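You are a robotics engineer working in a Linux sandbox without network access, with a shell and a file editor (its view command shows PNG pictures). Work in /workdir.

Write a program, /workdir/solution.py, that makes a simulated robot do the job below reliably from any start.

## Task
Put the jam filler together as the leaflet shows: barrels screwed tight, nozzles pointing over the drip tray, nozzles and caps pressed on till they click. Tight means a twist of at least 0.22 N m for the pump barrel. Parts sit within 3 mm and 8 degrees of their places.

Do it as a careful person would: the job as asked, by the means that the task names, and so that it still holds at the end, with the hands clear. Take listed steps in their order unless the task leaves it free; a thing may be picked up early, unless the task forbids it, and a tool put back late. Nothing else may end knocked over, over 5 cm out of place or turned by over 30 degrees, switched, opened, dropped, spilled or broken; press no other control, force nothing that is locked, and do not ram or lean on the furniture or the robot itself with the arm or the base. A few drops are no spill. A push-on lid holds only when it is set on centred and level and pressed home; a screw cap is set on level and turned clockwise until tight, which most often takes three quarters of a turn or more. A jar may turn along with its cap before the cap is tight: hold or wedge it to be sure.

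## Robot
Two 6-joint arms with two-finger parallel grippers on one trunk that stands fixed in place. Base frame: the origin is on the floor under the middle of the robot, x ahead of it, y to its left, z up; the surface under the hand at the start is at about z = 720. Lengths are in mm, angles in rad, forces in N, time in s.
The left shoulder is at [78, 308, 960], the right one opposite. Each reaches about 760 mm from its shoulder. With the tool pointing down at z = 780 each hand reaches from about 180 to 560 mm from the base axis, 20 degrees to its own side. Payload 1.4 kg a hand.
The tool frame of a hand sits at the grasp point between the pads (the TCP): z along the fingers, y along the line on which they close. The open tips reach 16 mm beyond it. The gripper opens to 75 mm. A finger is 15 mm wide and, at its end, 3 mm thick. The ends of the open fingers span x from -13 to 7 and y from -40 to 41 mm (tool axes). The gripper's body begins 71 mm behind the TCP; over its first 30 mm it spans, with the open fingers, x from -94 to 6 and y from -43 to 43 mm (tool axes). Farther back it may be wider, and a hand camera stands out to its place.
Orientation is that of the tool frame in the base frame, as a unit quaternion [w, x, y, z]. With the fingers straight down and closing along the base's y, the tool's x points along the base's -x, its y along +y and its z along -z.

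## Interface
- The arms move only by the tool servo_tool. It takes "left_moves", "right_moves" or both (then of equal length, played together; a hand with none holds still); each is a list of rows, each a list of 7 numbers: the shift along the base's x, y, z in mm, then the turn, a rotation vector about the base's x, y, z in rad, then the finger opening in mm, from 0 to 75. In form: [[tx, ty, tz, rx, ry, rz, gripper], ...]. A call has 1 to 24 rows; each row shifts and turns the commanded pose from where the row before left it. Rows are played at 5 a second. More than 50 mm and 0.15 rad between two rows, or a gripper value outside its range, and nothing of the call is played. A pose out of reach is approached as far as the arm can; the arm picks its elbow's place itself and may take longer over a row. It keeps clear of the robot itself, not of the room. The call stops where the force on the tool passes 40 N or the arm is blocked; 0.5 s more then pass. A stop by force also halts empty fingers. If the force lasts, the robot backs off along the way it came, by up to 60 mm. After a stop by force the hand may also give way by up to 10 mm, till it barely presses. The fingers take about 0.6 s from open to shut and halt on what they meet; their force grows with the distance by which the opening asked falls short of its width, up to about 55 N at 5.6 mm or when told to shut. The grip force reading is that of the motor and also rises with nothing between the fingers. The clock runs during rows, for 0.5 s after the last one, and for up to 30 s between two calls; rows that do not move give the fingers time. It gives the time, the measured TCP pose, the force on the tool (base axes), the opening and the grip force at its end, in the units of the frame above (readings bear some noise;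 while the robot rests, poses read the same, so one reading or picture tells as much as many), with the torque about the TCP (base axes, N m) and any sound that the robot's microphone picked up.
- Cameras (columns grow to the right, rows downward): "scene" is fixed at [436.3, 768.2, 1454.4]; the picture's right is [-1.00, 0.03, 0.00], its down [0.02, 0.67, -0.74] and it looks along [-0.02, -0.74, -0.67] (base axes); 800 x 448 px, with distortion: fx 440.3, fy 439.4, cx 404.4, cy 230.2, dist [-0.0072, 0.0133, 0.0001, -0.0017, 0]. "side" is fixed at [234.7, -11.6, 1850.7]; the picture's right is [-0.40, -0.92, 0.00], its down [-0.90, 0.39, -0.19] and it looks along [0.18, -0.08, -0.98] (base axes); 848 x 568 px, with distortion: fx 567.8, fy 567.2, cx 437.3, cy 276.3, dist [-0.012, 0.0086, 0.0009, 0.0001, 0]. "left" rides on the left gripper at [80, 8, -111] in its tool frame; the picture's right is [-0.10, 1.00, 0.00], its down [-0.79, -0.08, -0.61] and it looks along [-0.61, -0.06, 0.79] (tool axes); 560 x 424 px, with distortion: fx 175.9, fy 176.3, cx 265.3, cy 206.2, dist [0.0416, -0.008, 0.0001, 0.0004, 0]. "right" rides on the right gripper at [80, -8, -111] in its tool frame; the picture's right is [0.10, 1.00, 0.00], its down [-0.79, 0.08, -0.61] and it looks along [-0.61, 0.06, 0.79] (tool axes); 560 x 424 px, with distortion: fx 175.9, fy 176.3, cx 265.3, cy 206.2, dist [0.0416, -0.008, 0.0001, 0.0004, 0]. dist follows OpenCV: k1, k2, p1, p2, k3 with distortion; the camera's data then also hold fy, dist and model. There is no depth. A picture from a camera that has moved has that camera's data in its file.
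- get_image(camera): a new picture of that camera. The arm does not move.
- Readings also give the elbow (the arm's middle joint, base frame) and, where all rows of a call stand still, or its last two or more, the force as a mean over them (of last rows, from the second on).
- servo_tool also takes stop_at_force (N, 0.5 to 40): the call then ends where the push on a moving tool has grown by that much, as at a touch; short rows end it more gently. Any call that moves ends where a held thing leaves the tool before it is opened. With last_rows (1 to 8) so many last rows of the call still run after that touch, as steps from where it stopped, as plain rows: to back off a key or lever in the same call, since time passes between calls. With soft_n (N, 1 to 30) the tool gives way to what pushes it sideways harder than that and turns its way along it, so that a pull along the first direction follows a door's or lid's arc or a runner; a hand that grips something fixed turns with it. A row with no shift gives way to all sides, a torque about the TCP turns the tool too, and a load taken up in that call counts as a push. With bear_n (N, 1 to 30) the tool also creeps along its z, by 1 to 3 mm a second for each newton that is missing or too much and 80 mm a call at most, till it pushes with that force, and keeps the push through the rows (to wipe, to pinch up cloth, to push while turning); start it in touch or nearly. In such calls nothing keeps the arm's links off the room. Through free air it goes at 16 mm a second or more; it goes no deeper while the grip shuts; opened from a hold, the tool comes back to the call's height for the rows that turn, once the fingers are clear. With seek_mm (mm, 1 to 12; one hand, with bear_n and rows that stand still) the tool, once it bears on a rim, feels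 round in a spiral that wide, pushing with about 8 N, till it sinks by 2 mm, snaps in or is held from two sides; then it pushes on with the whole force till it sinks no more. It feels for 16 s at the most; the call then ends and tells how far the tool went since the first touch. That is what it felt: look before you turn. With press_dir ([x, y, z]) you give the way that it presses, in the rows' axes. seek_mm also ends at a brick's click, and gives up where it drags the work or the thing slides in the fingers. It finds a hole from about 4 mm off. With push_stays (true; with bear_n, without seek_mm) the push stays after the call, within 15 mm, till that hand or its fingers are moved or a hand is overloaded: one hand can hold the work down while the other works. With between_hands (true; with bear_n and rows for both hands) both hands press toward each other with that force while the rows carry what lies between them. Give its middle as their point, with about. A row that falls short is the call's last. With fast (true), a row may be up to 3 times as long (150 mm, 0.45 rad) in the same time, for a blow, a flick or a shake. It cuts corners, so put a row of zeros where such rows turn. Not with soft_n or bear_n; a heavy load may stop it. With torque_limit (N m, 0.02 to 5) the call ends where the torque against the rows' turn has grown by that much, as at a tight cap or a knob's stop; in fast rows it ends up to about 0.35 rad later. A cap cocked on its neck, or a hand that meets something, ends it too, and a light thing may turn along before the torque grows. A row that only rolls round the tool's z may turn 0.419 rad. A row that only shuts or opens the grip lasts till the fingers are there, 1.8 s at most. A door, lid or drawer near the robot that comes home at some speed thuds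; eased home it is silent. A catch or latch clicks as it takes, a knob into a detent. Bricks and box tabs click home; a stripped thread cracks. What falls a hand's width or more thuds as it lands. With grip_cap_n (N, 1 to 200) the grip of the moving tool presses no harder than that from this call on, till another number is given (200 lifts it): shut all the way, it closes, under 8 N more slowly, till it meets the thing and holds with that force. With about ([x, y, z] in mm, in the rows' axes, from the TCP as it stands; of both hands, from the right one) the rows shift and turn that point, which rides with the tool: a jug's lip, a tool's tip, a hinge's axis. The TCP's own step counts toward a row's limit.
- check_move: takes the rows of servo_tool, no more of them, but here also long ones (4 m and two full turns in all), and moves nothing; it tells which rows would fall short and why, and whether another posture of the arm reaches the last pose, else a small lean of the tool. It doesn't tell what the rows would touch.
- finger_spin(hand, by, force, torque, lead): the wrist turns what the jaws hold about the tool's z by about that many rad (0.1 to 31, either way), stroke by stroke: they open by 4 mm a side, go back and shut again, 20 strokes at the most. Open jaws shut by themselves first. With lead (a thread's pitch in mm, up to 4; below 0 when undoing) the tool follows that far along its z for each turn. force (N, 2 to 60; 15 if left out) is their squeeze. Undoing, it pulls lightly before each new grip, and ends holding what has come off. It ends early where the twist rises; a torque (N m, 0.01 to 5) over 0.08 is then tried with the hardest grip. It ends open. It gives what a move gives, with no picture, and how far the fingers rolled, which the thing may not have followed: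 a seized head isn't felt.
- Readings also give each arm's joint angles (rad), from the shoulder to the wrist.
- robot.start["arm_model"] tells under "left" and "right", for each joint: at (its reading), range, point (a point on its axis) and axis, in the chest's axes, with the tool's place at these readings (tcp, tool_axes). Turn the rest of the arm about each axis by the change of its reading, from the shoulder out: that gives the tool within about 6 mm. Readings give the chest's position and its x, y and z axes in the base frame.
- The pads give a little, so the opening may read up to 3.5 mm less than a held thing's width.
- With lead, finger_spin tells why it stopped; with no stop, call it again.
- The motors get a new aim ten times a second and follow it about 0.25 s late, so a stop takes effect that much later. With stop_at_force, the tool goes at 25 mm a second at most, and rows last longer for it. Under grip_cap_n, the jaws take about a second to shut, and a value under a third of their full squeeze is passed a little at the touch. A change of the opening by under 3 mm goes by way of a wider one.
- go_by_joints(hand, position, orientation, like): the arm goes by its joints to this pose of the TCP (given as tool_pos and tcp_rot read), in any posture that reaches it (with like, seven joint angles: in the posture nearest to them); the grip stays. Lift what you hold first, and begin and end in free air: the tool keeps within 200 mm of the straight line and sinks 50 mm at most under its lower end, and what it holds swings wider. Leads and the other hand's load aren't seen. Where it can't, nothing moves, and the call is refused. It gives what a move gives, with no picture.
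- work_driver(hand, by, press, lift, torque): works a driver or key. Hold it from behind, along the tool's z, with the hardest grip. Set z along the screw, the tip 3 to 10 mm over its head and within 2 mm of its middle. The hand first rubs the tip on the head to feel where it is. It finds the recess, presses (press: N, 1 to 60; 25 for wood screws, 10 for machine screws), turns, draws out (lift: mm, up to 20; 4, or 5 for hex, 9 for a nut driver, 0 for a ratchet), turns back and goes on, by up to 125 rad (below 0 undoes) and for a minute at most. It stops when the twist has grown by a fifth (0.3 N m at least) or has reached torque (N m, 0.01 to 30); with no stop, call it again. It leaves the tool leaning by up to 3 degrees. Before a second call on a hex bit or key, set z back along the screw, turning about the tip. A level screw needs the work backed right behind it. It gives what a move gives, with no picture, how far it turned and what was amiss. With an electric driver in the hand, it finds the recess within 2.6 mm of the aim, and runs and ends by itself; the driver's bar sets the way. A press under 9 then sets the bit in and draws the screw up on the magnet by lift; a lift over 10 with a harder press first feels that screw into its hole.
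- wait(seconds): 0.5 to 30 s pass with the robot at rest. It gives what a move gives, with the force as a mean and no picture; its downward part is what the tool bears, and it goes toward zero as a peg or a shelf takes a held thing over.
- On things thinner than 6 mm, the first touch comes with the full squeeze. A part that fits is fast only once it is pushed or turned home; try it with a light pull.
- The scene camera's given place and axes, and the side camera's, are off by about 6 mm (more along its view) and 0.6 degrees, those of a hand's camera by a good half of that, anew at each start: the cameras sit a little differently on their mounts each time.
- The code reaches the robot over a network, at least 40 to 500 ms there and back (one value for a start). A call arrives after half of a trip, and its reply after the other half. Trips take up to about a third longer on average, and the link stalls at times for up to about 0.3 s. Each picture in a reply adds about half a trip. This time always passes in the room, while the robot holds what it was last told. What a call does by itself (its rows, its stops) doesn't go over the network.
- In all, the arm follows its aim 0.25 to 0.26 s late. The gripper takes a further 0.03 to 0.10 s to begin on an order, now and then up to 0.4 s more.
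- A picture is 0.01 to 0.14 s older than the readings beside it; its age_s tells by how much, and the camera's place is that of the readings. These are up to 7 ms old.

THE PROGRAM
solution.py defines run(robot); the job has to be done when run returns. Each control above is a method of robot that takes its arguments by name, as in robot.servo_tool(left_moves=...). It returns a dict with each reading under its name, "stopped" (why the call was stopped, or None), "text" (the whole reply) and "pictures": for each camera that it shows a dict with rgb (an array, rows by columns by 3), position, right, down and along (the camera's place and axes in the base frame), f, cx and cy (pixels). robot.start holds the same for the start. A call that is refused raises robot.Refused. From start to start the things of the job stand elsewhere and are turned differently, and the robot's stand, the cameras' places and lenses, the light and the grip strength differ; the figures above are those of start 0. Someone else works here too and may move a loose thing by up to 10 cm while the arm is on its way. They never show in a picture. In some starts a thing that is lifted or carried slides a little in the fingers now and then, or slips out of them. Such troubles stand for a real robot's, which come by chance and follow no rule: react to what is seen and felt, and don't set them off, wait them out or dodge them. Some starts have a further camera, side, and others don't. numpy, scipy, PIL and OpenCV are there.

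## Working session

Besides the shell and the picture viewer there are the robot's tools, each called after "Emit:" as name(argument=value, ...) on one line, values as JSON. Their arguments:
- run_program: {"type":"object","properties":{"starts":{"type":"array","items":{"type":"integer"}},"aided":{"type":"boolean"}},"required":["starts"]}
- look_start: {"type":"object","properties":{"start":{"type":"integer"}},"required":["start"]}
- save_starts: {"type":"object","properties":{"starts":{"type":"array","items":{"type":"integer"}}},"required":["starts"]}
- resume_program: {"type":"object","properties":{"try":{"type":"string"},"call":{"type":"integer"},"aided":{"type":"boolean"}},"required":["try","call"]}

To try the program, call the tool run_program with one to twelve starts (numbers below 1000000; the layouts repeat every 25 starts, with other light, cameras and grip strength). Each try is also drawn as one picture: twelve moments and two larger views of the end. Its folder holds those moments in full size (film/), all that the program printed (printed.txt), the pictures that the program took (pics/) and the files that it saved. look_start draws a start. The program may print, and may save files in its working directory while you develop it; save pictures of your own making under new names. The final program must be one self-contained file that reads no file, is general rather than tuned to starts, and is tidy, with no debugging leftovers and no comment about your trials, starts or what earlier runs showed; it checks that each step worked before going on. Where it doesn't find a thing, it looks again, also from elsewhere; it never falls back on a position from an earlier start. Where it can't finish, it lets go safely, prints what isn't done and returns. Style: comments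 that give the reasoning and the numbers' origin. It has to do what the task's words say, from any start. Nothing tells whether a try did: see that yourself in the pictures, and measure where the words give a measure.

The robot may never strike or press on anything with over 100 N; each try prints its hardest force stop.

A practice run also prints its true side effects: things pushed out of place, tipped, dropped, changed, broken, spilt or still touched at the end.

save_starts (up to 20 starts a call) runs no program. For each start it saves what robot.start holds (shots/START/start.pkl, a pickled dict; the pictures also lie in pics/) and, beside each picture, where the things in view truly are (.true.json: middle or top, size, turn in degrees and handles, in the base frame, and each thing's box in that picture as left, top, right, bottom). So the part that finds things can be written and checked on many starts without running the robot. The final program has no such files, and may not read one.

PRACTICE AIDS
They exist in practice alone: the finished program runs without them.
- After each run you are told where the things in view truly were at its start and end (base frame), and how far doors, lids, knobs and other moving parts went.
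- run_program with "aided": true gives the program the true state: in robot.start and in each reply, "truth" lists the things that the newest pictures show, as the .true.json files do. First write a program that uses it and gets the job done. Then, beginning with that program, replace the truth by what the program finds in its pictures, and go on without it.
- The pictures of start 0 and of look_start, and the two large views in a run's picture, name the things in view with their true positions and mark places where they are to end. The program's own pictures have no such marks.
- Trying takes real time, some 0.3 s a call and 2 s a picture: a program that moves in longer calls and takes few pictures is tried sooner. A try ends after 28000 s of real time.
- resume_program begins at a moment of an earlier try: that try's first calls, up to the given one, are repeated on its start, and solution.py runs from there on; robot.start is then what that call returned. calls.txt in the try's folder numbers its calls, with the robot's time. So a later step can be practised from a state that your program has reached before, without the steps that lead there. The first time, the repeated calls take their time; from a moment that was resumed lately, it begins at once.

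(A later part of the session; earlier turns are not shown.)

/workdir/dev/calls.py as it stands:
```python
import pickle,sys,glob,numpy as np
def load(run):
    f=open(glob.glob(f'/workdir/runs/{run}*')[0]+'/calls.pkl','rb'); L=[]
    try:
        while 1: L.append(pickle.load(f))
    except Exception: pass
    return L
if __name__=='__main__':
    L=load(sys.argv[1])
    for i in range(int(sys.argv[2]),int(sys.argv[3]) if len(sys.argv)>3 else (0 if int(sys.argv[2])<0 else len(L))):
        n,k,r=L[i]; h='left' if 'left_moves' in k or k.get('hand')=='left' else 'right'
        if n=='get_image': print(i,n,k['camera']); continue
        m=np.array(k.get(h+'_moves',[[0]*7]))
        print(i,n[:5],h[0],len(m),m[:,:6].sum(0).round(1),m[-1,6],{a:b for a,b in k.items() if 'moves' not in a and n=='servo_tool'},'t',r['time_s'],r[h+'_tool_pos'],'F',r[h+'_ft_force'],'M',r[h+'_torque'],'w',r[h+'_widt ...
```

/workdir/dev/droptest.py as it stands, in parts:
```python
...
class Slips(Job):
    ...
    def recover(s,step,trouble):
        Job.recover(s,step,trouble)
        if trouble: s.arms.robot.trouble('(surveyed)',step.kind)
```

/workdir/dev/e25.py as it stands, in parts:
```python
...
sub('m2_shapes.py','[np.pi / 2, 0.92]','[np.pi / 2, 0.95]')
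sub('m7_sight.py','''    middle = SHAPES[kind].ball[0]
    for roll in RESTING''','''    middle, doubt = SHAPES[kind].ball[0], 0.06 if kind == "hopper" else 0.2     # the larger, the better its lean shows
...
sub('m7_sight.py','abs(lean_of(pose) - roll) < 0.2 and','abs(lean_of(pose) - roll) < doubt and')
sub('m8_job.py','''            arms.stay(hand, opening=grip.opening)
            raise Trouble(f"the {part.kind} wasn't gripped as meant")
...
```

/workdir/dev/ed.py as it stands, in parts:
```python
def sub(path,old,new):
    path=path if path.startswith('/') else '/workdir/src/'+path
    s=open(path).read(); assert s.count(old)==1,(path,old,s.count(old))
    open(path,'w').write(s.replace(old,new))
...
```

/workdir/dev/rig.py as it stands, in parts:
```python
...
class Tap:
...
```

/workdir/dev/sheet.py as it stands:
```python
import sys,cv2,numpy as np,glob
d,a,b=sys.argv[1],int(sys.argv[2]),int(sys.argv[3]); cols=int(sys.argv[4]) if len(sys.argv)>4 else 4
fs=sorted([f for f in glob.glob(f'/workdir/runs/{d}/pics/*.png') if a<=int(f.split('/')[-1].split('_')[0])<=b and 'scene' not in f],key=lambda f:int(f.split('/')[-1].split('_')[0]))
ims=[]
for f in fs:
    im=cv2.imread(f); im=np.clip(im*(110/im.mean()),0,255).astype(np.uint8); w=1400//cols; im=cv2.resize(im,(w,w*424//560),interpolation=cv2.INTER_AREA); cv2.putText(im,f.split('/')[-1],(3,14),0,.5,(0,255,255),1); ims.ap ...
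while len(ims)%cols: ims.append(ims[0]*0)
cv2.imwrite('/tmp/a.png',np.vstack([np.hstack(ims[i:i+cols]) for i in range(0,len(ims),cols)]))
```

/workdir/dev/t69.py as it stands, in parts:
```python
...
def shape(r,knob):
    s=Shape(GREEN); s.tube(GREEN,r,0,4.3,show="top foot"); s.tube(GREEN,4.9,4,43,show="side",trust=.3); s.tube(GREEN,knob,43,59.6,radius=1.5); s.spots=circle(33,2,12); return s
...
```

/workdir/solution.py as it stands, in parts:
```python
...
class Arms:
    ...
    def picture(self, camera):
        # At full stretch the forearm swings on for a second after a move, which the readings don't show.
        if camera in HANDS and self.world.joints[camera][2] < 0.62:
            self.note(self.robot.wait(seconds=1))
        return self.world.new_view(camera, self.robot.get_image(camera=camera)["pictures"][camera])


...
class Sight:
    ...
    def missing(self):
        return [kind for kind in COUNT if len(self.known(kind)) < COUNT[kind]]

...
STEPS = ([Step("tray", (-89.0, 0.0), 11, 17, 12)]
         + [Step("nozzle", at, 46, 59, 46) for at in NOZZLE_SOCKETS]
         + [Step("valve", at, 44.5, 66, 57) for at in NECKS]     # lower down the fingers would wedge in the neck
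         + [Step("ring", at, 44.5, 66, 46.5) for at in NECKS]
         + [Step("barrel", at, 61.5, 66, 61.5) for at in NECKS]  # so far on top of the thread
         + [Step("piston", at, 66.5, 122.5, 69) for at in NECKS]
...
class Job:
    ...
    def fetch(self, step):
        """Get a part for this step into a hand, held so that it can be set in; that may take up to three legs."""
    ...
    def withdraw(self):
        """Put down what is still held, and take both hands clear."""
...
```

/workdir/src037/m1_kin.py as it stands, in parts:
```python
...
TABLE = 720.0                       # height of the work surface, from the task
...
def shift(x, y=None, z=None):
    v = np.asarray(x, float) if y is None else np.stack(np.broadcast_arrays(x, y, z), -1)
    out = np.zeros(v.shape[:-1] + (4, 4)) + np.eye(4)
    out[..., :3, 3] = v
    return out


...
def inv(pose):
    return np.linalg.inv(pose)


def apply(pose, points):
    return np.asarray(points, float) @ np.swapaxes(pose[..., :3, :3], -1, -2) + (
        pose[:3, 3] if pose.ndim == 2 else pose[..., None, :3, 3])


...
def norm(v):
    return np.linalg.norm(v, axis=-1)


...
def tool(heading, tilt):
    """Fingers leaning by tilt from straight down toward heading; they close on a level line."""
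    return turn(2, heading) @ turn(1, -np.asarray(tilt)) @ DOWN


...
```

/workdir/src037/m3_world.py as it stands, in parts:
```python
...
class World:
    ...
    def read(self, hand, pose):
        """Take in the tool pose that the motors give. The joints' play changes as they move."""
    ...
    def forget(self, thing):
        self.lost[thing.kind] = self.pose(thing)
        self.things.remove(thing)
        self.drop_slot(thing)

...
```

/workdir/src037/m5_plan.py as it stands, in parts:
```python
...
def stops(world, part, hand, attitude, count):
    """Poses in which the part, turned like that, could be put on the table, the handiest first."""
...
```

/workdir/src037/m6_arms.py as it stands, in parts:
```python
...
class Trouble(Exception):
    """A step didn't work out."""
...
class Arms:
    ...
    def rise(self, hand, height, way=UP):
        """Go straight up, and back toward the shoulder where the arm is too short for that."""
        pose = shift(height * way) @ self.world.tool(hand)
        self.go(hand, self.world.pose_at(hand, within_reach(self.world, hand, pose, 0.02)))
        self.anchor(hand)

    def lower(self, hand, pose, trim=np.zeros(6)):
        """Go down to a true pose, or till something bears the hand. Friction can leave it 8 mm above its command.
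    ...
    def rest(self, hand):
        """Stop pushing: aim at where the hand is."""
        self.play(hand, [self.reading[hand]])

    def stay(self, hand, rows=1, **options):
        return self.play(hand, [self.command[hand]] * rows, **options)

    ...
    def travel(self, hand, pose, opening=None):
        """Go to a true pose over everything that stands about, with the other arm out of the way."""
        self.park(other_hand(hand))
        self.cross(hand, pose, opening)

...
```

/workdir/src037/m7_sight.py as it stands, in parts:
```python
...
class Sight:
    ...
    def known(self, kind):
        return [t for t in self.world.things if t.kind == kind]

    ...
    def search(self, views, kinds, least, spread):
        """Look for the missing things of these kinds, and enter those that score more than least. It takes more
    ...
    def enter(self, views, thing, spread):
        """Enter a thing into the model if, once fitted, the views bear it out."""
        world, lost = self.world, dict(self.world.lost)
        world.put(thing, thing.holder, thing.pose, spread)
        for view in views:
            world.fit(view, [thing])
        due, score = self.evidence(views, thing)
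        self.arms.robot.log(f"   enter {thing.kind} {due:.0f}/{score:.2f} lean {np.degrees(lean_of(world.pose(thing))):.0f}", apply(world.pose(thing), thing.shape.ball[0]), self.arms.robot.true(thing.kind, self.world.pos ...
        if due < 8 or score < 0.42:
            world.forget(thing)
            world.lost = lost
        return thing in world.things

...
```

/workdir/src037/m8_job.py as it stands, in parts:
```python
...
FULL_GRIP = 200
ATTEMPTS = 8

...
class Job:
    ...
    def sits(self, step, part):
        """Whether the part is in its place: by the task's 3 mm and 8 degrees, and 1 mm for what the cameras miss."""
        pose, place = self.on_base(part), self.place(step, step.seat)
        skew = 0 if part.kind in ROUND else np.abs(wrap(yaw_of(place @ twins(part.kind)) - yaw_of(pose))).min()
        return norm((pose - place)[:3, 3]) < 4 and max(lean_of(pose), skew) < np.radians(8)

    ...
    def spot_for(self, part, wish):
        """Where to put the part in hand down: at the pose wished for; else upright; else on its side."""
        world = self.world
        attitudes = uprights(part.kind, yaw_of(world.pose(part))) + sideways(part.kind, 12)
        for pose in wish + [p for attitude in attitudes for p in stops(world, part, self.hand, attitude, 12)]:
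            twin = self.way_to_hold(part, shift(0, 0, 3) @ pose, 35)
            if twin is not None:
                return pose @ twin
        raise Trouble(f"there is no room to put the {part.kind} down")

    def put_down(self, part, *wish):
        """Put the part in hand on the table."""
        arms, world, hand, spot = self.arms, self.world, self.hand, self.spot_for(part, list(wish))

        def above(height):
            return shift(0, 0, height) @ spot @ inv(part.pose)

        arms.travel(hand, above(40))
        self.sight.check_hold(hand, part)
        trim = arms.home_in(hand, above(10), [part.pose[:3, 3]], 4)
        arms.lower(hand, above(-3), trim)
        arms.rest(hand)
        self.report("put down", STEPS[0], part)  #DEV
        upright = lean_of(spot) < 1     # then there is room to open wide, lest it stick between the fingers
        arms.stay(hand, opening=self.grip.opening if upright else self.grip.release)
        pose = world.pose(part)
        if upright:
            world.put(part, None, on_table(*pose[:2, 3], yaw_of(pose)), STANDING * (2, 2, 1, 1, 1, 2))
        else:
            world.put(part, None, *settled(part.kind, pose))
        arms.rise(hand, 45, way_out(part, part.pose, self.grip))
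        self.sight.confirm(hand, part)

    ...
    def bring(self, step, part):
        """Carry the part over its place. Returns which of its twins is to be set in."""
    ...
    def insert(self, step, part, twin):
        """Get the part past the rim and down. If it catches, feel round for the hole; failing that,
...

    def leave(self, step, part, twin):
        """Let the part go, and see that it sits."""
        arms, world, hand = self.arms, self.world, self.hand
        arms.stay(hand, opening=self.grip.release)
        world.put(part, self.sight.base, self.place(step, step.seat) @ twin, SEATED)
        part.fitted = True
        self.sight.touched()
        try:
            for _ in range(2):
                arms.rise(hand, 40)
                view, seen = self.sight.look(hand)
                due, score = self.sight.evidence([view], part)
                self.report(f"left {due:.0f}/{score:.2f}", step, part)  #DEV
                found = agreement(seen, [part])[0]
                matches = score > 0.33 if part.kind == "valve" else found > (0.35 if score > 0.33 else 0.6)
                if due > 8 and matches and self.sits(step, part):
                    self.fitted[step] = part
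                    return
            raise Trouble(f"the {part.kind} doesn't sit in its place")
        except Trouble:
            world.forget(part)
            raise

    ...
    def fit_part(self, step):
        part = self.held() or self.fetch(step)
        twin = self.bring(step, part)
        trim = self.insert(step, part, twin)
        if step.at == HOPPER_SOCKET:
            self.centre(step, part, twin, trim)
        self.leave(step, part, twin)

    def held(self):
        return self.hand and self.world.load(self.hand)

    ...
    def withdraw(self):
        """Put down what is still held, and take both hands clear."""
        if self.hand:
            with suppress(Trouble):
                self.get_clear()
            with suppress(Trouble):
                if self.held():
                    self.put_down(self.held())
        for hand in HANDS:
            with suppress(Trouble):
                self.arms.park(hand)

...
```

```bash
cd /workdir/runs; echo "pressed 28:"; grep -h "pressed 28" 0[23]*/log.txt | cut -c1-190 | tail -12; echo; for f in 14 20 28; do grep -h "pressed $f" 0[23]*/log.txt | wc -l;  grep -h "pressed $f" 0[23]*/log.txt | grep -c snap; done; echo; grep -h -A3 "pressed 28" 0[23]*/log.txt | grep -v snap | cut -c1-190 | tail -20; cd 037_start2018; awk '$2>760' calls.txt | awk '{printf "%s:%s%s ",$1,$2,substr($4,1,1)}'; ls pics | grep png | awk -F_ '$1>660' | tr '\n' ' '
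```

```text
pressed 28:
654   pressed 28 t1113 off[28.9 17.6] z140.4 lean[-9.3 -6.4] part 17/0.83 filler 0.76/382 L9 F[-14.8, -8.5, 21.9] w21.5 pop | d[-5.2 -6.6] z148 tilt13
239   pressed 28 t429 off[14.6 13.7] z40.4 lean[ -3.5 -13.3] yaw2.7 part 33/0.54 filler 0.72/205 L0 F[-8.3, -8.7, 29.2] w19.1  | 
105   pressed 28 t155 off[-4.8 -0.8] z43.2 lean[-2.3  0.4] yaw-0.5 part 38/0.55 filler 0.84/209 L0 F[-6.1, -1.8, 28.0] w19.4  | d[-0.8  6.1] z37 tilt13
125   pressed 28 t188 off[14.5  6.1] z36.4 lean[-3.4  0.1] yaw0.3 part 38/0.54 filler 0.49/208 L0 F[-6.6, -1.2, 27.1] w19.4  | d[-1.   6.6] z32 tilt12

218
211
7
3
4
0

654   pressed 28 t1113 off[28.9 17.6] z140.4 lean[-9.3 -6.4] part 17/0.83 filler 0.76/382 L9 F[-14.8, -8.5, 21.9] w21.5 pop | d[-5.2 -6.6] z148 tilt13
656    SLID cap 5/0.00>16/0.59 [-9.5  0.2 -2.  -0.1 11.4  0.1] d[-11.8  -8.1] z147 tilt13
656   rested t1114 off[33.2 19.3] z156.3 lean[-0.6 -1.3] part 16/0.59 filler 0.57/314 L1 F[-14.8, -8.3, 21.9] w21.5  | d[-11.8  -8.1] z147 tilt13
659      . [[0.5, -0.0, -0.5]] 
--
239   pressed 28 t429 off[14.6 13.7] z40.4 lean[ -3.5 -13.3] yaw2.7 part 33/0.54 filler 0.72/205 L0 F[-8.3, -8.7, 29.2] w19.1  | 
241   LOW held nozzle part 31/0.34 filler 0.76/194 L0 
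241   rested t430 off[17.5 11.1] z46.4 lean[ -4.  -14.1] yaw2.7 part 31/0.34 filler 0.76/194 L0 F[-7.7, -7.8, 29.1] w19.1  | 
244      . [[-0.1, 2.0, 0.5]] 
--
105   pressed 28 t155 off[-4.8 -0.8] z43.2 lean[-2.3  0.4] yaw-0.5 part 38/0.55 filler 0.84/209 L0 F[-6.1, -1.8, 28.0] w19.4  | d[-0.8  6.1] z37 tilt13
107   rested t155 off[-9.   0.7] z49.2 lean[-3.   0.4] yaw-0.0 part 38/0.57 filler 0.49/190 L1 F[-5.9, -1.4, 28.4] w19.4  | d[-3.1  4.9] z37 tilt13
110      . [[2.5, -1.3, -1.0]] 
110     home 1 [[2.5, -1.3, -1.0]] [ 1.6 -1.  -0.8] q3 0.97
--
125   pressed 28 t188 off[14.5  6.1] z36.4 lean[-3.4  0.1] yaw0.3 part 38/0.54 filler 0.49/208 L0 F[-6.6, -1.2, 27.1] w19.4  | d[-1.   6.6] z32 tilt12
127   rested t189 off[24.5  7.9] z43.8 lean[-4.9  0.1] yaw0.5 part 39/0.64 filler 0.84/207 L2 F[-6.8, -1.1, 27.6] w19.4  | d[-3.8  4.5] z32 tilt12
130      . [[1.3, 1.4, 0.5]] 
130     home 1 [[1.3, 1.4, 0.5]] [0.8 1.  0.4] q3 1.00
556:760.1s 557:761.5s 558:762.7s 559:764.0s 560:764.8s 561:764.8g 562:766.4s 563:767.4s 564:768.1g 565:768.2g 566:772.2s 567:772.2g 568:772.5g 569:773.4s 570:774.7s 571:776.1s 572:776.1g 573:777.7s 574:778.6s 575:779.8s 576:779.8g 577:782.2s 578:783.0s 579:783.9s 580:785.0s 581:785.8g 582:791.2s 583:792.4s 584:792.4g 585:796.9s 586:797.7g 587:797.7g 588:802.3s 589:806.1s 590:806.1g 591:809.3s 592:810.0g 593:810.1g 594:814.8s 595:820.2s 596:821.5s 597:822.2g 598:823.8w 599:823.8g 600:829.5s 601:830.6s 602:834.6s 603:834.6g 604:839.3s 605:839.4g 606:842.5s 607:843.3g 608:843.3g 609:848.3s 610:848.3g 611:852.7s 612:852.7g 613:863.2s 614:863.9g 615:868.9s 616:869.6g 617:869.7g 618:869.9g 619:871.0s 620:872.4s 621:873.7s 622:873.8g 623:875.2s 624:876.2s 625:877.3s 626:877.4g 627:880.8s 628:880.8g 629:881.9s 630:883.3s 631:883.3g 632:884.8s 633:884.9g 634:886.4s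 635:887.8s 636:889.1s 637:891.3s 638:892.1s 639:894.2s 640:895.4s 641:896.1g 642:896.2g 643:906.2s 644:911.4s 645:911.4g 646:912.4s 647:913.5s 648:918.5s 649:919.2g 650:919.3g 651:923.8s 652:923.8g 653:926.5s 654:927.3g 655:927.4g 656:932.4s 657:936.2s 658:936.3g 659:940.2s 660:940.2g 661:945.2s 662:946.0g 663:950.7s 664:951.5g 665:951.6g 666:961.0s 667:961.1g 668:962.0s 669:963.2s 670:967.6s 671:967.6g 672:972.2s 673:973.0g 674:973.0g 675:975.8s 676:975.8g 677:981.0s 678:984.7s 679:984.8g 680:990.6s 681:994.0s 682:994.7g 683:994.8g 684:999.0s 685:999.1g 686:1005.0s 687:1005.1g 688:1009.4s 689:1010.2g 690:1010.2g 691:1016.2s 692:1016.2g 693:1020.5s 694:1020.5g 695:1026.5s 696:1027.3g 697:1027.3g 698:1031.6s 699:1031.7g 700:1037.1s 701:1037.2g 702:1039.8s 703:1040.5g 704:1040.6g 705:1043.5s 706:1043.5g 707:1047.6s 708:1051.8s 709:1052.5g 710:1052.6g 711:1056.3s 712:1056.4g 713:1059.0s 714:1059.0g 715:1075.5s 716:1080.5s 717:1081.3g 718:1081.3g 719:1085.7s 720:1085.8g 721:1102.3s 722:1107.8s 723:1108.5g 724:1108.7g 725:1109.0g 726:1110.0s 727:1111.3s 728:1112.7s 729:1114.1s 730:1115.4s 731:1116.8s 732:1118.1s 733:1118.2g 734:1120.2s 735:1121.5s 736:1122.9s 737:1124.3s 738:1125.6s 739:1127.0s 740:1127.9s 741:1129.2s 742:1129.9s 743:1131.1s 744:1131.8g 745:1136.9s 746:1137.0g 747:1141.5s 748:1142.2g 749:1142.3g 750:1145.0s 751:1145.1g 752:1150.2s 753:1154.0s 754:1154.0g 755:1159.1s 756:1159.8g 757:1165.2s 758:1166.0s 759:1166.7g 760:1166.8g 761:1171.1s 762:1171.1g 763:1177.7s 764:1178.5s 765:1179.2g 766:1184.0s 767:1184.0g 768:1188.4s 769:1188.4g 770:1194.4s 771:1195.2g 772:1200.6s 773:1201.7s 774:1203.3w 775:1203.3g 776:1208.9s 777:1210.0s 778:1210.8g 779:1214.8s 780:1214.8g 781:1217.7s 782:1217.8g 783:1220.9s 784:1220.9g 785:1226.2s 786:1227.0g 787:1229.6s 788:1229.6g 789:1233.2s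 790:1233.2g 791:1236.1s 792:1236.2g 793:1239.3s 794:1240.0g 795:1244.2s 796:1244.2g 797:1247.9s 798:1247.9g 799:1250.5s 800:1251.3g 801:1251.3g 802:1280.1s 803:1284.9s 804:1284.9g 805:1289.3s 806:1289.4g 807:1302.2s 808:1303.0g 809:1303.1g 810:1303.4g 811:1304.3s 812:1305.6s 813:1307.0s 814:1307.0g 815:1308.6s 816:1310.0s 817:1311.3s 818:1312.3s 819:1313.4s 820:1313.5g 821:1314.5s 822:1317.4s 823:1318.2s 824:1321.1s 825:1325.7s 826:1326.5g 827:1326.5g 828:1329.4s 829:1329.4g 830:1329.6g 831:1330.6s 832:1333.6s 833:1334.7s 834:1338.2s 835:1340.5s 836:1340.6g 837:1343.3s 838:1343.5g 839:1343.7g 840:1344.9s 841:1347.8s 842:1352.8s 843:1353.5g 664_left.png 665_scene.png 669_left.png 673_left.png 675_left.png 678_left.png 680_left.png 689_left.png 692_right.png 698_scene.png 700_left.png 703_left.png 706_right.png 708_right.png 713_left.png 715_left.png 719_scene.png 722_left.png 724_left.png 727_right.png 731_left.png 733_left.png 735_left.png 738_left.png 740_left.png 743_left.png 746_left.png 748_left.png 750_left.png 753_left.png 755_left.png 759_right.png 761_right.png 763_right.png 768_left.png 770_left.png 774_right.png 775_scene.png 783_right.png 796_scene.png 799_left.png 801_left.png 804_right.png 810_left.png 812_left.png 817_right.png 819_right.png 826_left.png 831_right.png 833_right.png 835_right.png 839_left.png 841_left.png 843_left.png 847_right.png 849_right.png 852_right.png 856_left.png 858_left.png 861_left.png 862_scene.png 866_left.png 872_left.png 879_left.png 881_left.png 882_scene.png 888_left.png 890_left.png 891_scene.png 
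```

```bash
cd /workdir/dev; python sheet.py 037_start2018 775 843 5; cp /tmp/a.png /tmp/s18.png; ls ../runs/037_start2017/film; ls ../runs/037_start2017/pics | grep png | awk -F_ '$1>640' | sort -n | tr '\n' ' '
```

```text
00_0s.png
01_102s.png
02_209s.png
03_423s.png
04_739s.png
05_883s.png
06_1189s.png
07_1401s.png
08_1605s.png
09_1823s.png
10_2016s.png
11_2238s.png
642_scene.png 645_left.png 647_left.png 650_right.png 654_left.png 657_left.png 662_right.png 667_scene.png 669_left.png 672_left.png 675_right.png 679_left.png 681_left.png 684_left.png 687_left.png 690_left.png 692_left.png 696_left.png 698_left.png 701_left.png 706_scene.png 708_left.png 710_left.png 714_right.png 718_left.png 720_left.png 723_left.png 725_left.png 730_left.png 732_left.png 737_right.png 738_scene.png 744_right.png 748_right.png 751_right.png 758_right.png 763_left.png 764_scene.png 770_left.png 777_scene.png 780_right.png 782_right.png 784_right.png 788_left.png 789_scene.png 792_left.png 798_left.png 801_left.png 805_left.png 807_left.png 817_left.png 822_left.png 824_left.png 833_left.png 838_left.png 840_left.png 849_left.png 856_left.png 859_left.png 872_left.png 878_left.png 884_left.png 886_scene.png 889_left.png 891_left.png 895_right.png 899_left.png 900_scene.png 903_left.png 907_left.png 911_left.png 916_left.png 918_left.png 926_left.png 931_left.png 934_left.png 948_left.png 953_left.png 956_left.png 966_left.png 971_left.png 973_left.png 986_left.png 993_left.png 1000_left.png 1002_scene.png 1005_left.png 1007_left.png 1010_right.png 1015_left.png 1016_scene.png 1019_left.png 1023_left.png 1027_left.png 1031_left.png 1035_left.png 1045_left.png 1050_left.png 1052_left.png 1060_left.png 1065_left.png 1067_left.png 1081_left.png 1086_left.png 1088_left.png 1103_left.png 1107_left.png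 1109_left.png 1110_scene.png 1113_left.png 1117_left.png 1120_left.png 1123_left.png 1125_left.png 1133_left.png 1135_left.png 1136_scene.png 1140_left.png 1144_left.png 1147_left.png 1151_left.png 1157_left.png 1167_left.png 1169_left.png 1173_scene.png 1176_left.png 1178_left.png 1181_right.png 1185_left.png 1187_left.png 1189_left.png 1190_scene.png 1194_left.png 1198_left.png 1201_left.png 1204_left.png 1206_left.png 1211_left.png 1215_left.png 1219_left.png 1231_left.png 1235_left.png 1239_left.png 1251_left.png 1255_left.png 1258_left.png 1274_left.png 1278_right.png 1279_scene.png 1282_right.png 1286_right.png 1288_right.png 1292_right.png 1299_right.png 1313_right.png 1319_right.png 1326_right.png 1333_right.png 1339_right.png 1343_right.png 1347_right.png 1353_left.png 1354_scene.png 1359_left.png 1364_left.png 1366_left.png 1370_left.png 1372_left.png 1378_left.png 1380_left.png 1383_left.png 1390_left.png 1392_left.png 1394_left.png 1398_left.png 1400_left.png 1401_scene.png 1405_left.png 1409_left.png 1412_left.png 1416_left.png 1418_left.png 1423_left.png 1426_left.png 1432_left.png 1436_left.png 
```

View /tmp/s18.png

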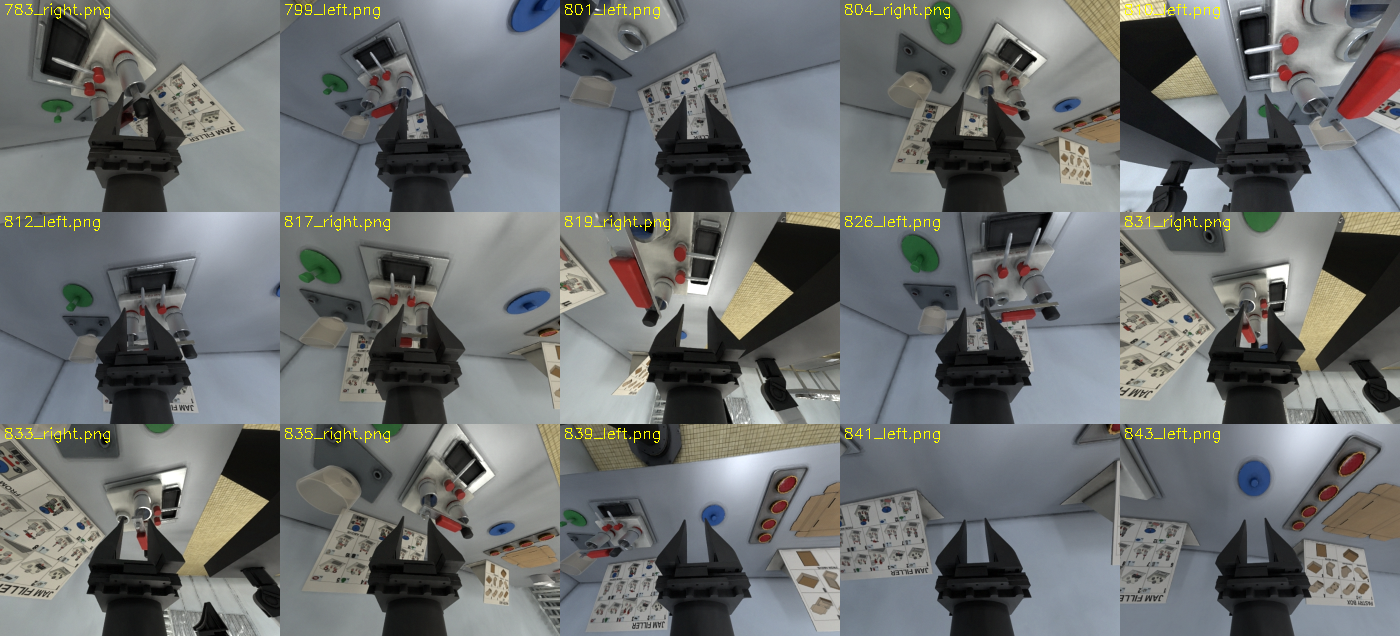

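```bash
cd /workdir/dev; python - <<'E'
import cv2,numpy as np
d='/workdir/runs/037_start2017/pics/'
names=['1189_left','1194_left','1206_left','1219_left','1239_left','1258_left','1274_left','1286_right','1299_right','1313_right','1326_right','1333_right','1339_right','1343_right','1347_right','1353_left','1359_left','1364_left','1370_left','1378_left']
ims=[]
for n in names:
    im=cv2.imread(d+n+'.png'); im=np.clip(im*(110/im.mean()),0,255).astype(np.uint8)[110:350,130:410]; cv2.putText(im,n,(3,14),0,.5,(0,255,255),1); ims.append(np.ascontiguousarray(im))
cv2.imwrite('/tmp/b.png',np.vstack([np.hstack(ims[i:i+5]) for i in range(0,20,5)]))
E
```

```text
(no output)
```

View /tmp/b.png

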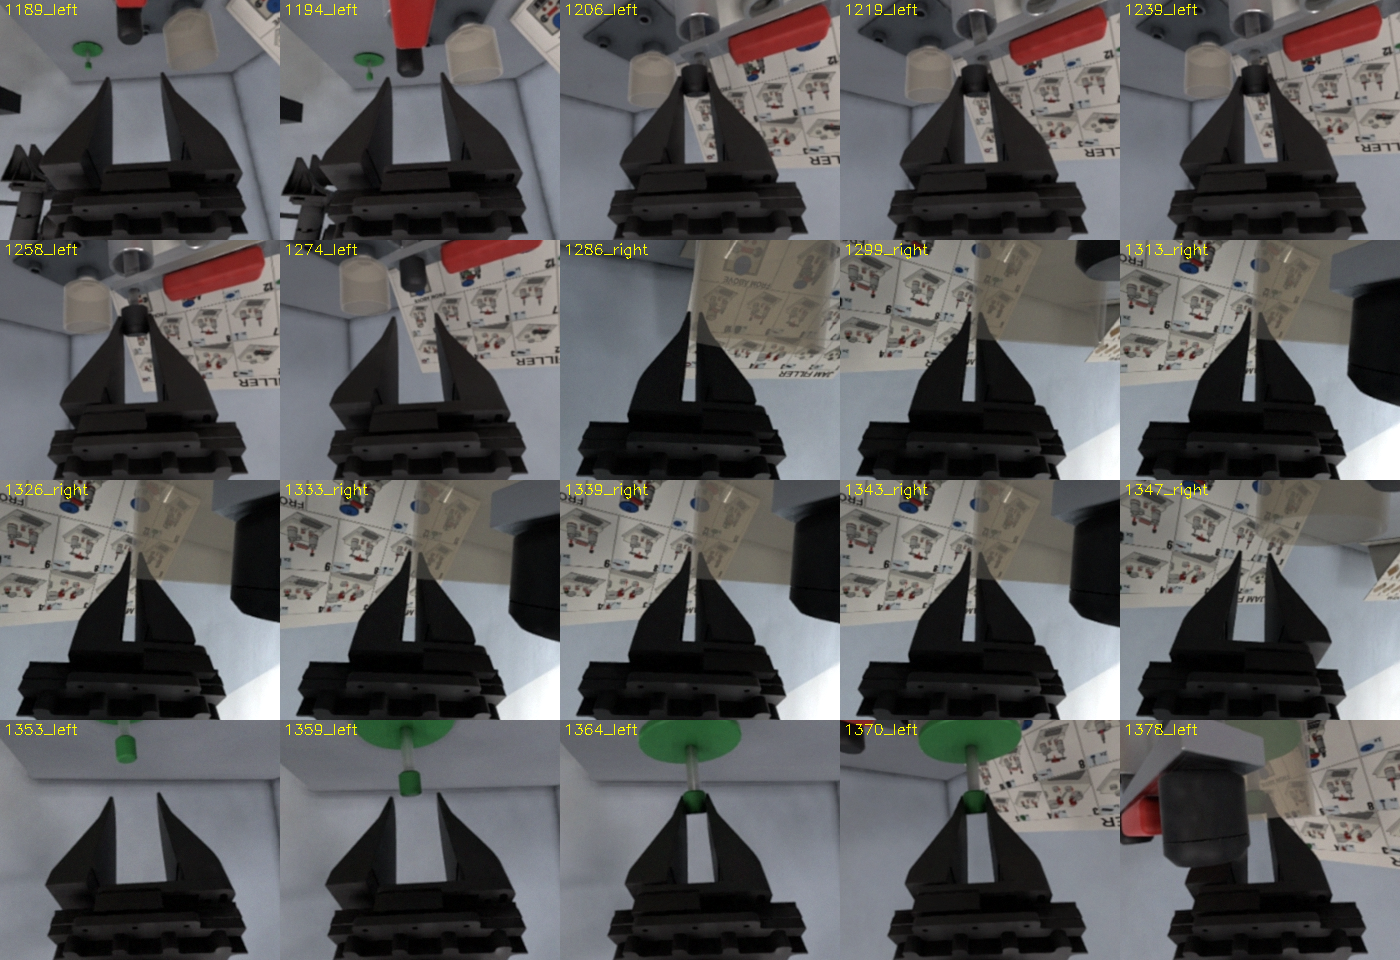

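```bash
cd /workdir/dev; python - <<'E'
import cv2,numpy as np
ims=[]
for d,names in (('037_start2018',['852_right','856_left','858_left','861_left','866_left','872_left','879_left','881_left','888_left','890_left']),('037_start2017',['1125_left','1133_left','1140_left','1144_left','1147_left','1151_left','1157_left','1167_left','1169_left','1176_left'])):
  for n in names:
    im=cv2.imread(f'/workdir/runs/{d}/pics/{n}.png'); im=np.clip(im*(110/im.mean()),0,255).astype(np.uint8)[60:300,130:410].copy(); cv2.putText(im,d[-4:]+' '+n,(3,14),0,.5,(0,255,255),1); ims.append(im)
cv2.imwrite('/tmp/b.png',np.vstack([np.hstack(ims[i:i+5]) for i in range(0,20,5)]))
E
cd ../runs; grep -h "left [0-9]" 03[0-3]*/log.txt | grep -o "z1[45][0-9].* d\[.*z1[0-9][0-9] tilt[0-9]*" | grep -o "z1[56][0-9] tilt.*" | sort | uniq -c; sed -n 1085,1135p 037_start2017/calls.txt | awk '{printf "%s:%s%s ",$1,$2,substr($4,1,1)}'
```

```text
     46 z150 tilt0
     22 z155 tilt0
1085:1825.5s 1086:1826.9s 1087:1827.0g 1088:1828.4s 1089:1829.5s 1090:1830.7s 1091:1830.7g 1092:1834.1s 1093:1834.8g 1094:1835.0g 1095:1836.2s 1096:1837.5s 1097:1838.9s 1098:1839.0g 1099:1840.5s 1100:1841.9s 1101:1843.2s 1102:1844.6s 1103:1845.9s 1104:1846.0g 1105:1847.6s 1106:1849.0s 1107:1850.3s 1108:1851.3s 1109:1867.7s 1110:1868.5s 1111:1869.8s 1112:1870.8s 1113:1871.6g 1114:1871.6g 1115:1872.8s 1116:1872.8g 1117:1873.8s 1118:1874.9s 1119:1879.7s 1120:1879.7g 1121:1884.1s 1122:1884.9g 1123:1884.9g 1124:1887.7s 1125:1887.7g 1126:1892.6s 1127:1896.4s 1128:1896.4g 1129:1902.0s 1130:1906.8s 1131:1907.5g 1132:1907.5g 1133:1910.7s 1134:1910.7g 1135:1914.9s 
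```

View /tmp/b.png

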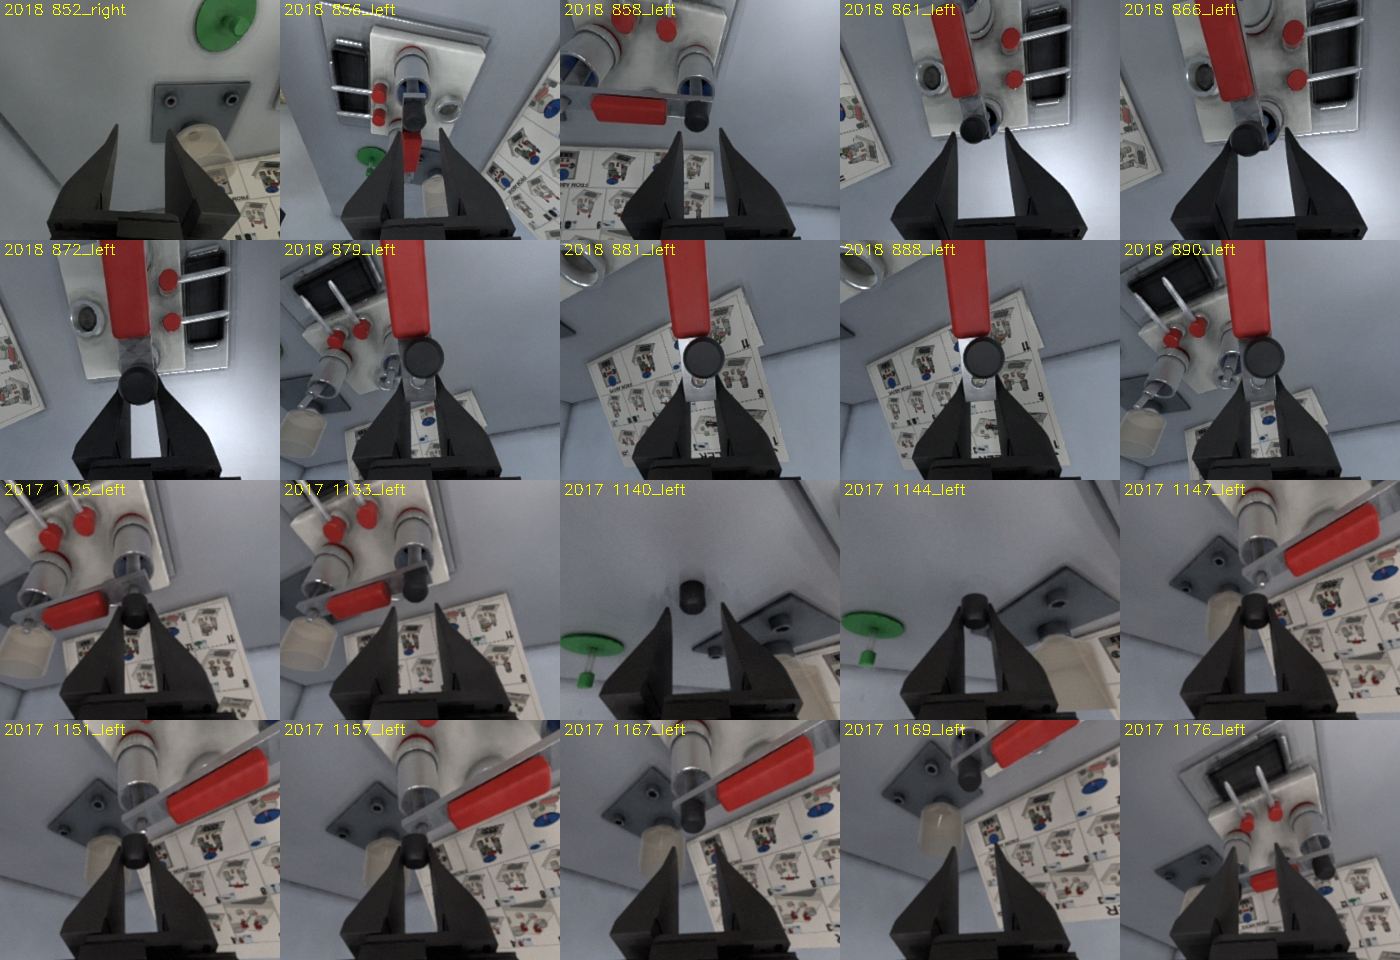

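```bash
cd /workdir/runs; python - <<'E'
import glob,re,collections
C=collections.Counter(); ex=[]
for f in glob.glob('0[23]*/log.txt'):
    cap=False; L=open(f).read().split('\n'); clicked=False
    for l in L:
        if '### ' in l: cap=' cap ' in l; clicked=False
        if cap:
            if 'snap' in l: clicked=True
            m=re.search(r'^\d+\s+(pushed|sought|pressed \d+|left)\b.*\| d\[.*\] z(\d+) tilt(\d+)',l)
            if m: C[m.group(1),clicked,int(m.group(2))]+=1
for k in sorted(C): print(k,C[k])
E
grep -h "pop" 0[23]*/log.txt | cut -c1-170 | head; python - <<'E'
import sys; sys.path.insert(0,'/workdir/dev')
from calls import *
import glob
n=0
for d in sorted(glob.glob('/workdir/runs/03[013]_*')):
    try: L=load(d.split('/')[-1])
    except Exception: continue
    z=None
    for name,k,r in L[::-1]:
        T=[t for t in (r.get('truth') or []) if t['name']=='piston cap'] if isinstance(r,dict) else []
        if T: print(d[-12:],[t['centre'][2] for t in T],end='; '); break
E
```

```text
('left', True, 149) 1
('left', True, 150) 83
('left', True, 151) 1
('pressed 14', False, 150) 1
('pressed 14', False, 153) 1
('pressed 14', True, 149) 1
('pressed 14', True, 150) 78
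('pressed 20', False, 152) 1
('pressed 20', True, 150) 1
('pressed 28', False, 148) 1
('pushed', False, 153) 6
('pushed', False, 154) 4
('pushed', False, 155) 3
('pushed', False, 156) 19
('pushed', False, 157) 23
('pushed', False, 158) 17
('pushed', False, 159) 8
('pushed', False, 161) 1
('pushed', False, 163) 1
('pushed', False, 164) 1
('pushed', False, 165) 6
('pushed', True, 151) 1
('sought', False, 150) 1
('sought', False, 165) 3
('sought', False, 166) 1
('sought', True, 150) 4
654    heard pop
654   pressed 28 t1113 off[28.9 17.6] z140.4 lean[-9.3 -6.4] part 17/0.83 filler 0.76/382 L9 F[-14.8, -8.5, 21.9] w21.5 pop | d[-5.2 -6.6] z148 tilt13
675    heard pop
030_start202 [881.0, 881.0]; 030_start205 [881.0, 881.0]; 030_start208 [881.0, 881.0]; 030_start209 [881.0, 881.0]; 030_start211 [881.0, 881.0]; 030_start214 [881.0, 881.0]; 030_start215 [731.0, 731.0]; 030_start216 [881.0, 881.0]; 030_start218 [881.0, 881.0]; 030_start219 [881.0, 881.0]; 030_start222 [881.0, 881.0]; 030_start224 [881.0, 881.0]; 031_start225 [881.0, 881.0]; 031_start226 [881.0, 881.0]; 031_start228 [881.0, 881.0]; 031_start229 [881.0, 881.0]; 031_start231 [881.0, 881.0]; 031_start232 [881.0, 881.0]; 031_start235 [881.0, 881.0]; 031_start237 [881.0, 881.0]; 031_start238 [881.0, 881.0]; 031_start240 [881.0, 881.0]; 031_start242 [881.0, 881.0]; 031_start246 [881.0, 881.0]; 033_start242 [746.0, 853.0]; 
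```

```bash
cd /workdir/dev; export OMP_NUM_THREADS=1 OPENBLAS_NUM_THREADS=1; cat > e27.py <<'E'
from ed import *
sub('m7_sight.py','''        """Enter a thing into the model if, once fitted, the views bear it out."""''','''        """Enter a thing into the model if the views bear it out, and it isn't just its twin on the filler."""''')
sub('m7_sight.py','''        if due < 8 or score < 0.42:
            world.forget(thing)
''','''        twice = any(t.fitted and norm(apply(world.pose(t) - world.pose(thing), thing.shape.core)) < 30
                    for t in self.known(thing.kind))
        if due < 8 or score < 0.42 or twice:
            world.forget(thing)
''')
sub('m8_job.py','ATTEMPTS = 8','ATTEMPTS = 12')
sub('m8_job.py','''        """Where to put the part in hand down: at the pose wished for; else upright; else on its side."""''','''        """Where to put the part in hand down: at the pose wished for; else upright; else on its side; else None."""''')
sub('m8_job.py','''                return pose @ twin
        raise Trouble(f"there is no room to put the {part.kind} down")
''','''                return pose @ twin

    def let_go(self, part):
        """The last resort: bring the part down on a free spot as it hangs from an upright hand, and open."""
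        arms, world, hand, upright = self.arms, self.world, self.hand, tool(0, 0.15)
        spots = stops(world, part, hand, upright @ part.pose, 1)
        if not spots:
            raise Trouble(f"there is no room to put the {part.kind} down")
        pose = spots[0] @ inv(part.pose)
        pose[2, 3] = max(pose[2, 3], TABLE + 19)        # the fingertips reach 16 mm beyond the TCP
        arms.travel(hand, shift(0, 0, 80) @ pose)
        arms.lower(hand, pose)
        arms.rest(hand)
        arms.stay(hand, opening=self.grip.opening)
        world.forget(part)
        arms.rise(hand, 45)
''')
sub('m8_job.py','''self.spot_for(part, list(wish))

''','''self.spot_for(part, list(wish))
        if spot is None:
            return self.let_go(part)

''')
sub('m8_job.py','''            with suppress(Trouble):
                if self.held():
                    self.put_down(self.held())
''','''            for release in (self.put_down, self.let_go):
                with suppress(Trouble):
                    if self.held():
                        release(self.held())
''')
sub('m8_job.py','''    def leave(self, step, part, twin):
        """Let the part go, and see that it sits."""''','''    def leave(self, step, part, twin, clicked):
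        """Let the part go, and see that it sits. A cap that has clicked is home, even if its rod has swayed."""''')
sub('m8_job.py','''                if due > 8 and matches and self.sits(step, part):''','''                if due > 8 and matches and self.sits(step, part) or clicked and part.kind == "cap":''')
sub('m8_job.py','''        twin = self.bring(step, part)
        trim = self.insert''','''        twin, clicks = self.bring(step, part), self.arms.clicks
        trim = self.insert''')
sub('m8_job.py','self.leave(step, part, twin)','self.leave(step, part, twin, self.arms.clicks > clicks)')
E
python e27.py; grep -n "def apply" -A6 ../src/m1_kin.py; grep -n "class Thing" -A12 ../src/m3_world.py; grep -n "def forget" -A12 ../src/m3_world.py; cat sol_hop.py; cat build.py
```

```text
58:def apply(pose, points):
59-    return np.asarray(points, float) @ np.swapaxes(pose[..., :3, :3], -1, -2) + (
60-        pose[:3, 3] if pose.ndim == 2 else pose[..., None, :3, 3])
61-
62-
63-def yaw_of(pose):
64-    return np.arctan2(pose[..., 1, 0], pose[..., 0, 0])
131:class Thing:
132-    """A rigid thing. Its pose is given in its holder: another thing, a hand, or (None) the room."""
133-
134-    def __init__(self, kind, pose, holder=None):
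135-        self.kind, self.shape, self.pose, self.holder = kind, SHAPES.get(kind), pose, holder
136-        self.slot = None
137-        self.fitted = False         # whether it has gone into the filler
138-
139-
140-def screws(pose, axes=np.eye(3)):
141-    """How six small steps of a pose (shifts along the axes, turns about them through its origin)
142-    move space: each column is (v, w) with dX = v + w x X."""
143-    return np.block([[axes, np.cross(pose[:3, 3], axes.T).T], [np.zeros((3, 3)), axes]])
296:    def forget(self, thing):
297-        self.lost[thing.kind] = self.pose(thing)
298-        self.things.remove(thing)
299-        self.drop_slot(thing)
300-
301-    def doubt(self, thing, spread, pivot=None):
302-        """The thing may have shifted, and turned about its origin or a pivot, by that much in its holder."""
303-        spread = np.diag(np.asarray(spread, float))
304-        if pivot is not None:
305-            spread[:3, 3:] = np.cross(spread[3:, 3:], thing.pose[:3, 3] - pivot).T
306-        self.cov[np.ix_(thing.slot, thing.slot)] += spread @ spread.T
307-
308-    def hand_over(self, thing, holder):
import sys; sys.path[:0]=['/workdir/src','/workdir/dev']
from droptest import *
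import m8_job; m8_job.ATTEMPTS=5
def run(robot):
    seed=int(abs(robot.start['pictures']['scene']['position'][0])*1000); rng=np.random.default_rng(seed)
    job=Slips(Tap(robot)); job.rng=rng; R=job.arms.robot
    job.drops=[STEPS[14]] if rng.random()<.6 else []; R.log('DROPS',len(job.drops))
    for i in (14,15,16):
        R.checkpoint(job,f'{i}')
        if not job.carry_out(STEPS[i]): print('Not done',i); break
    job.withdraw(); job.arms.picture('scene'); R.log('END',len(job.fitted))
"""join the modules into one file: python build.py OUT"""
import glob,re,sys
HEAD='''"""Puts the jam filler together.

The leaflet's order is: drip tray, nozzles, valves, sealing rings, barrels, pistons, cross bar, caps,
hopper, follower, lid. Every fit has about a millimetre of play, while the arms' readings are off by
several millimetres and degrees. So one Kalman filter holds the arms' errors, the cameras' places and the
pose of every thing, and each picture updates it by matching the outlines of simple models of the parts.
Lengths are in mm, angles in rad, forces in N; poses are 4 x 4 matrices in the robot's base frame.
"""
from collections import namedtuple
from contextlib import suppress
from functools import cached_property, lru_cache

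import cv2
import numpy as np
from scipy.spatial import ConvexHull
from scipy.spatial.transform import Rotation
'''
parts=[]
for f in sorted(glob.glob('/workdir/src/m?_*.py')):
    L=[l for l in open(f).read().split('\n') if '#DEV' not in l and not re.match(r'(import|from) ',l)]
    parts.append('\n'.join(L).strip('\n'))
s=HEAD+'\n'+'\n\n\n'.join(parts)+'\n\n\ndef run(robot):\n    Job(robot).run()\n'
s=re.sub(r',\n\s+\)\)\n','))\n',s)
s=re.sub(r'\n\n\n+(    )',r'\n\n\1',s); s=re.sub(r'\n{4,}','\n\n\n',s)
compile(s,'solution.py','exec'); open(sys.argv[1],'w').write(s); print(len(s.split('\n')),'lines; longest',max(map(len,s.split('\n'))))
```

```bash
cd /workdir/dev; export OMP_NUM_THREADS=1 OPENBLAS_NUM_THREADS=1; cat > sol_go.py <<'E'
import sys; sys.path[:0]=['/workdir/src','/workdir/dev']
from droptest import *
def run(robot):
    job=Job(Tap(robot)); R=job.arms.robot
    job.recover(STEPS[0],None)
    job.spot_for=lambda *a: None
    for i in (3,0,7,14):
        try:
            part=job.fetch(STEPS[i])
            if i==14: job.withdraw()
            else:
                job.put_down(part); job.recover(STEPS[i],Trouble('x'))
            print(STEPS[i].kind,'held',job.held(),'missing',job.sight.missing())
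        except Trouble as e:
            print(i,e); job.recover(STEPS[i],e)
    job.arms.picture('scene')
E
python build.py /workdir/built039.py; python lint.py /workdir/built039.py | grep -v "unused local"; awk 'length>120' /workdir/built039.py; cp sol_go.py /workdir/solution.py
```

```text
2573 lines; longest 120
unused globals ['run']
unused methods [] unused attrs []
unknown []
```

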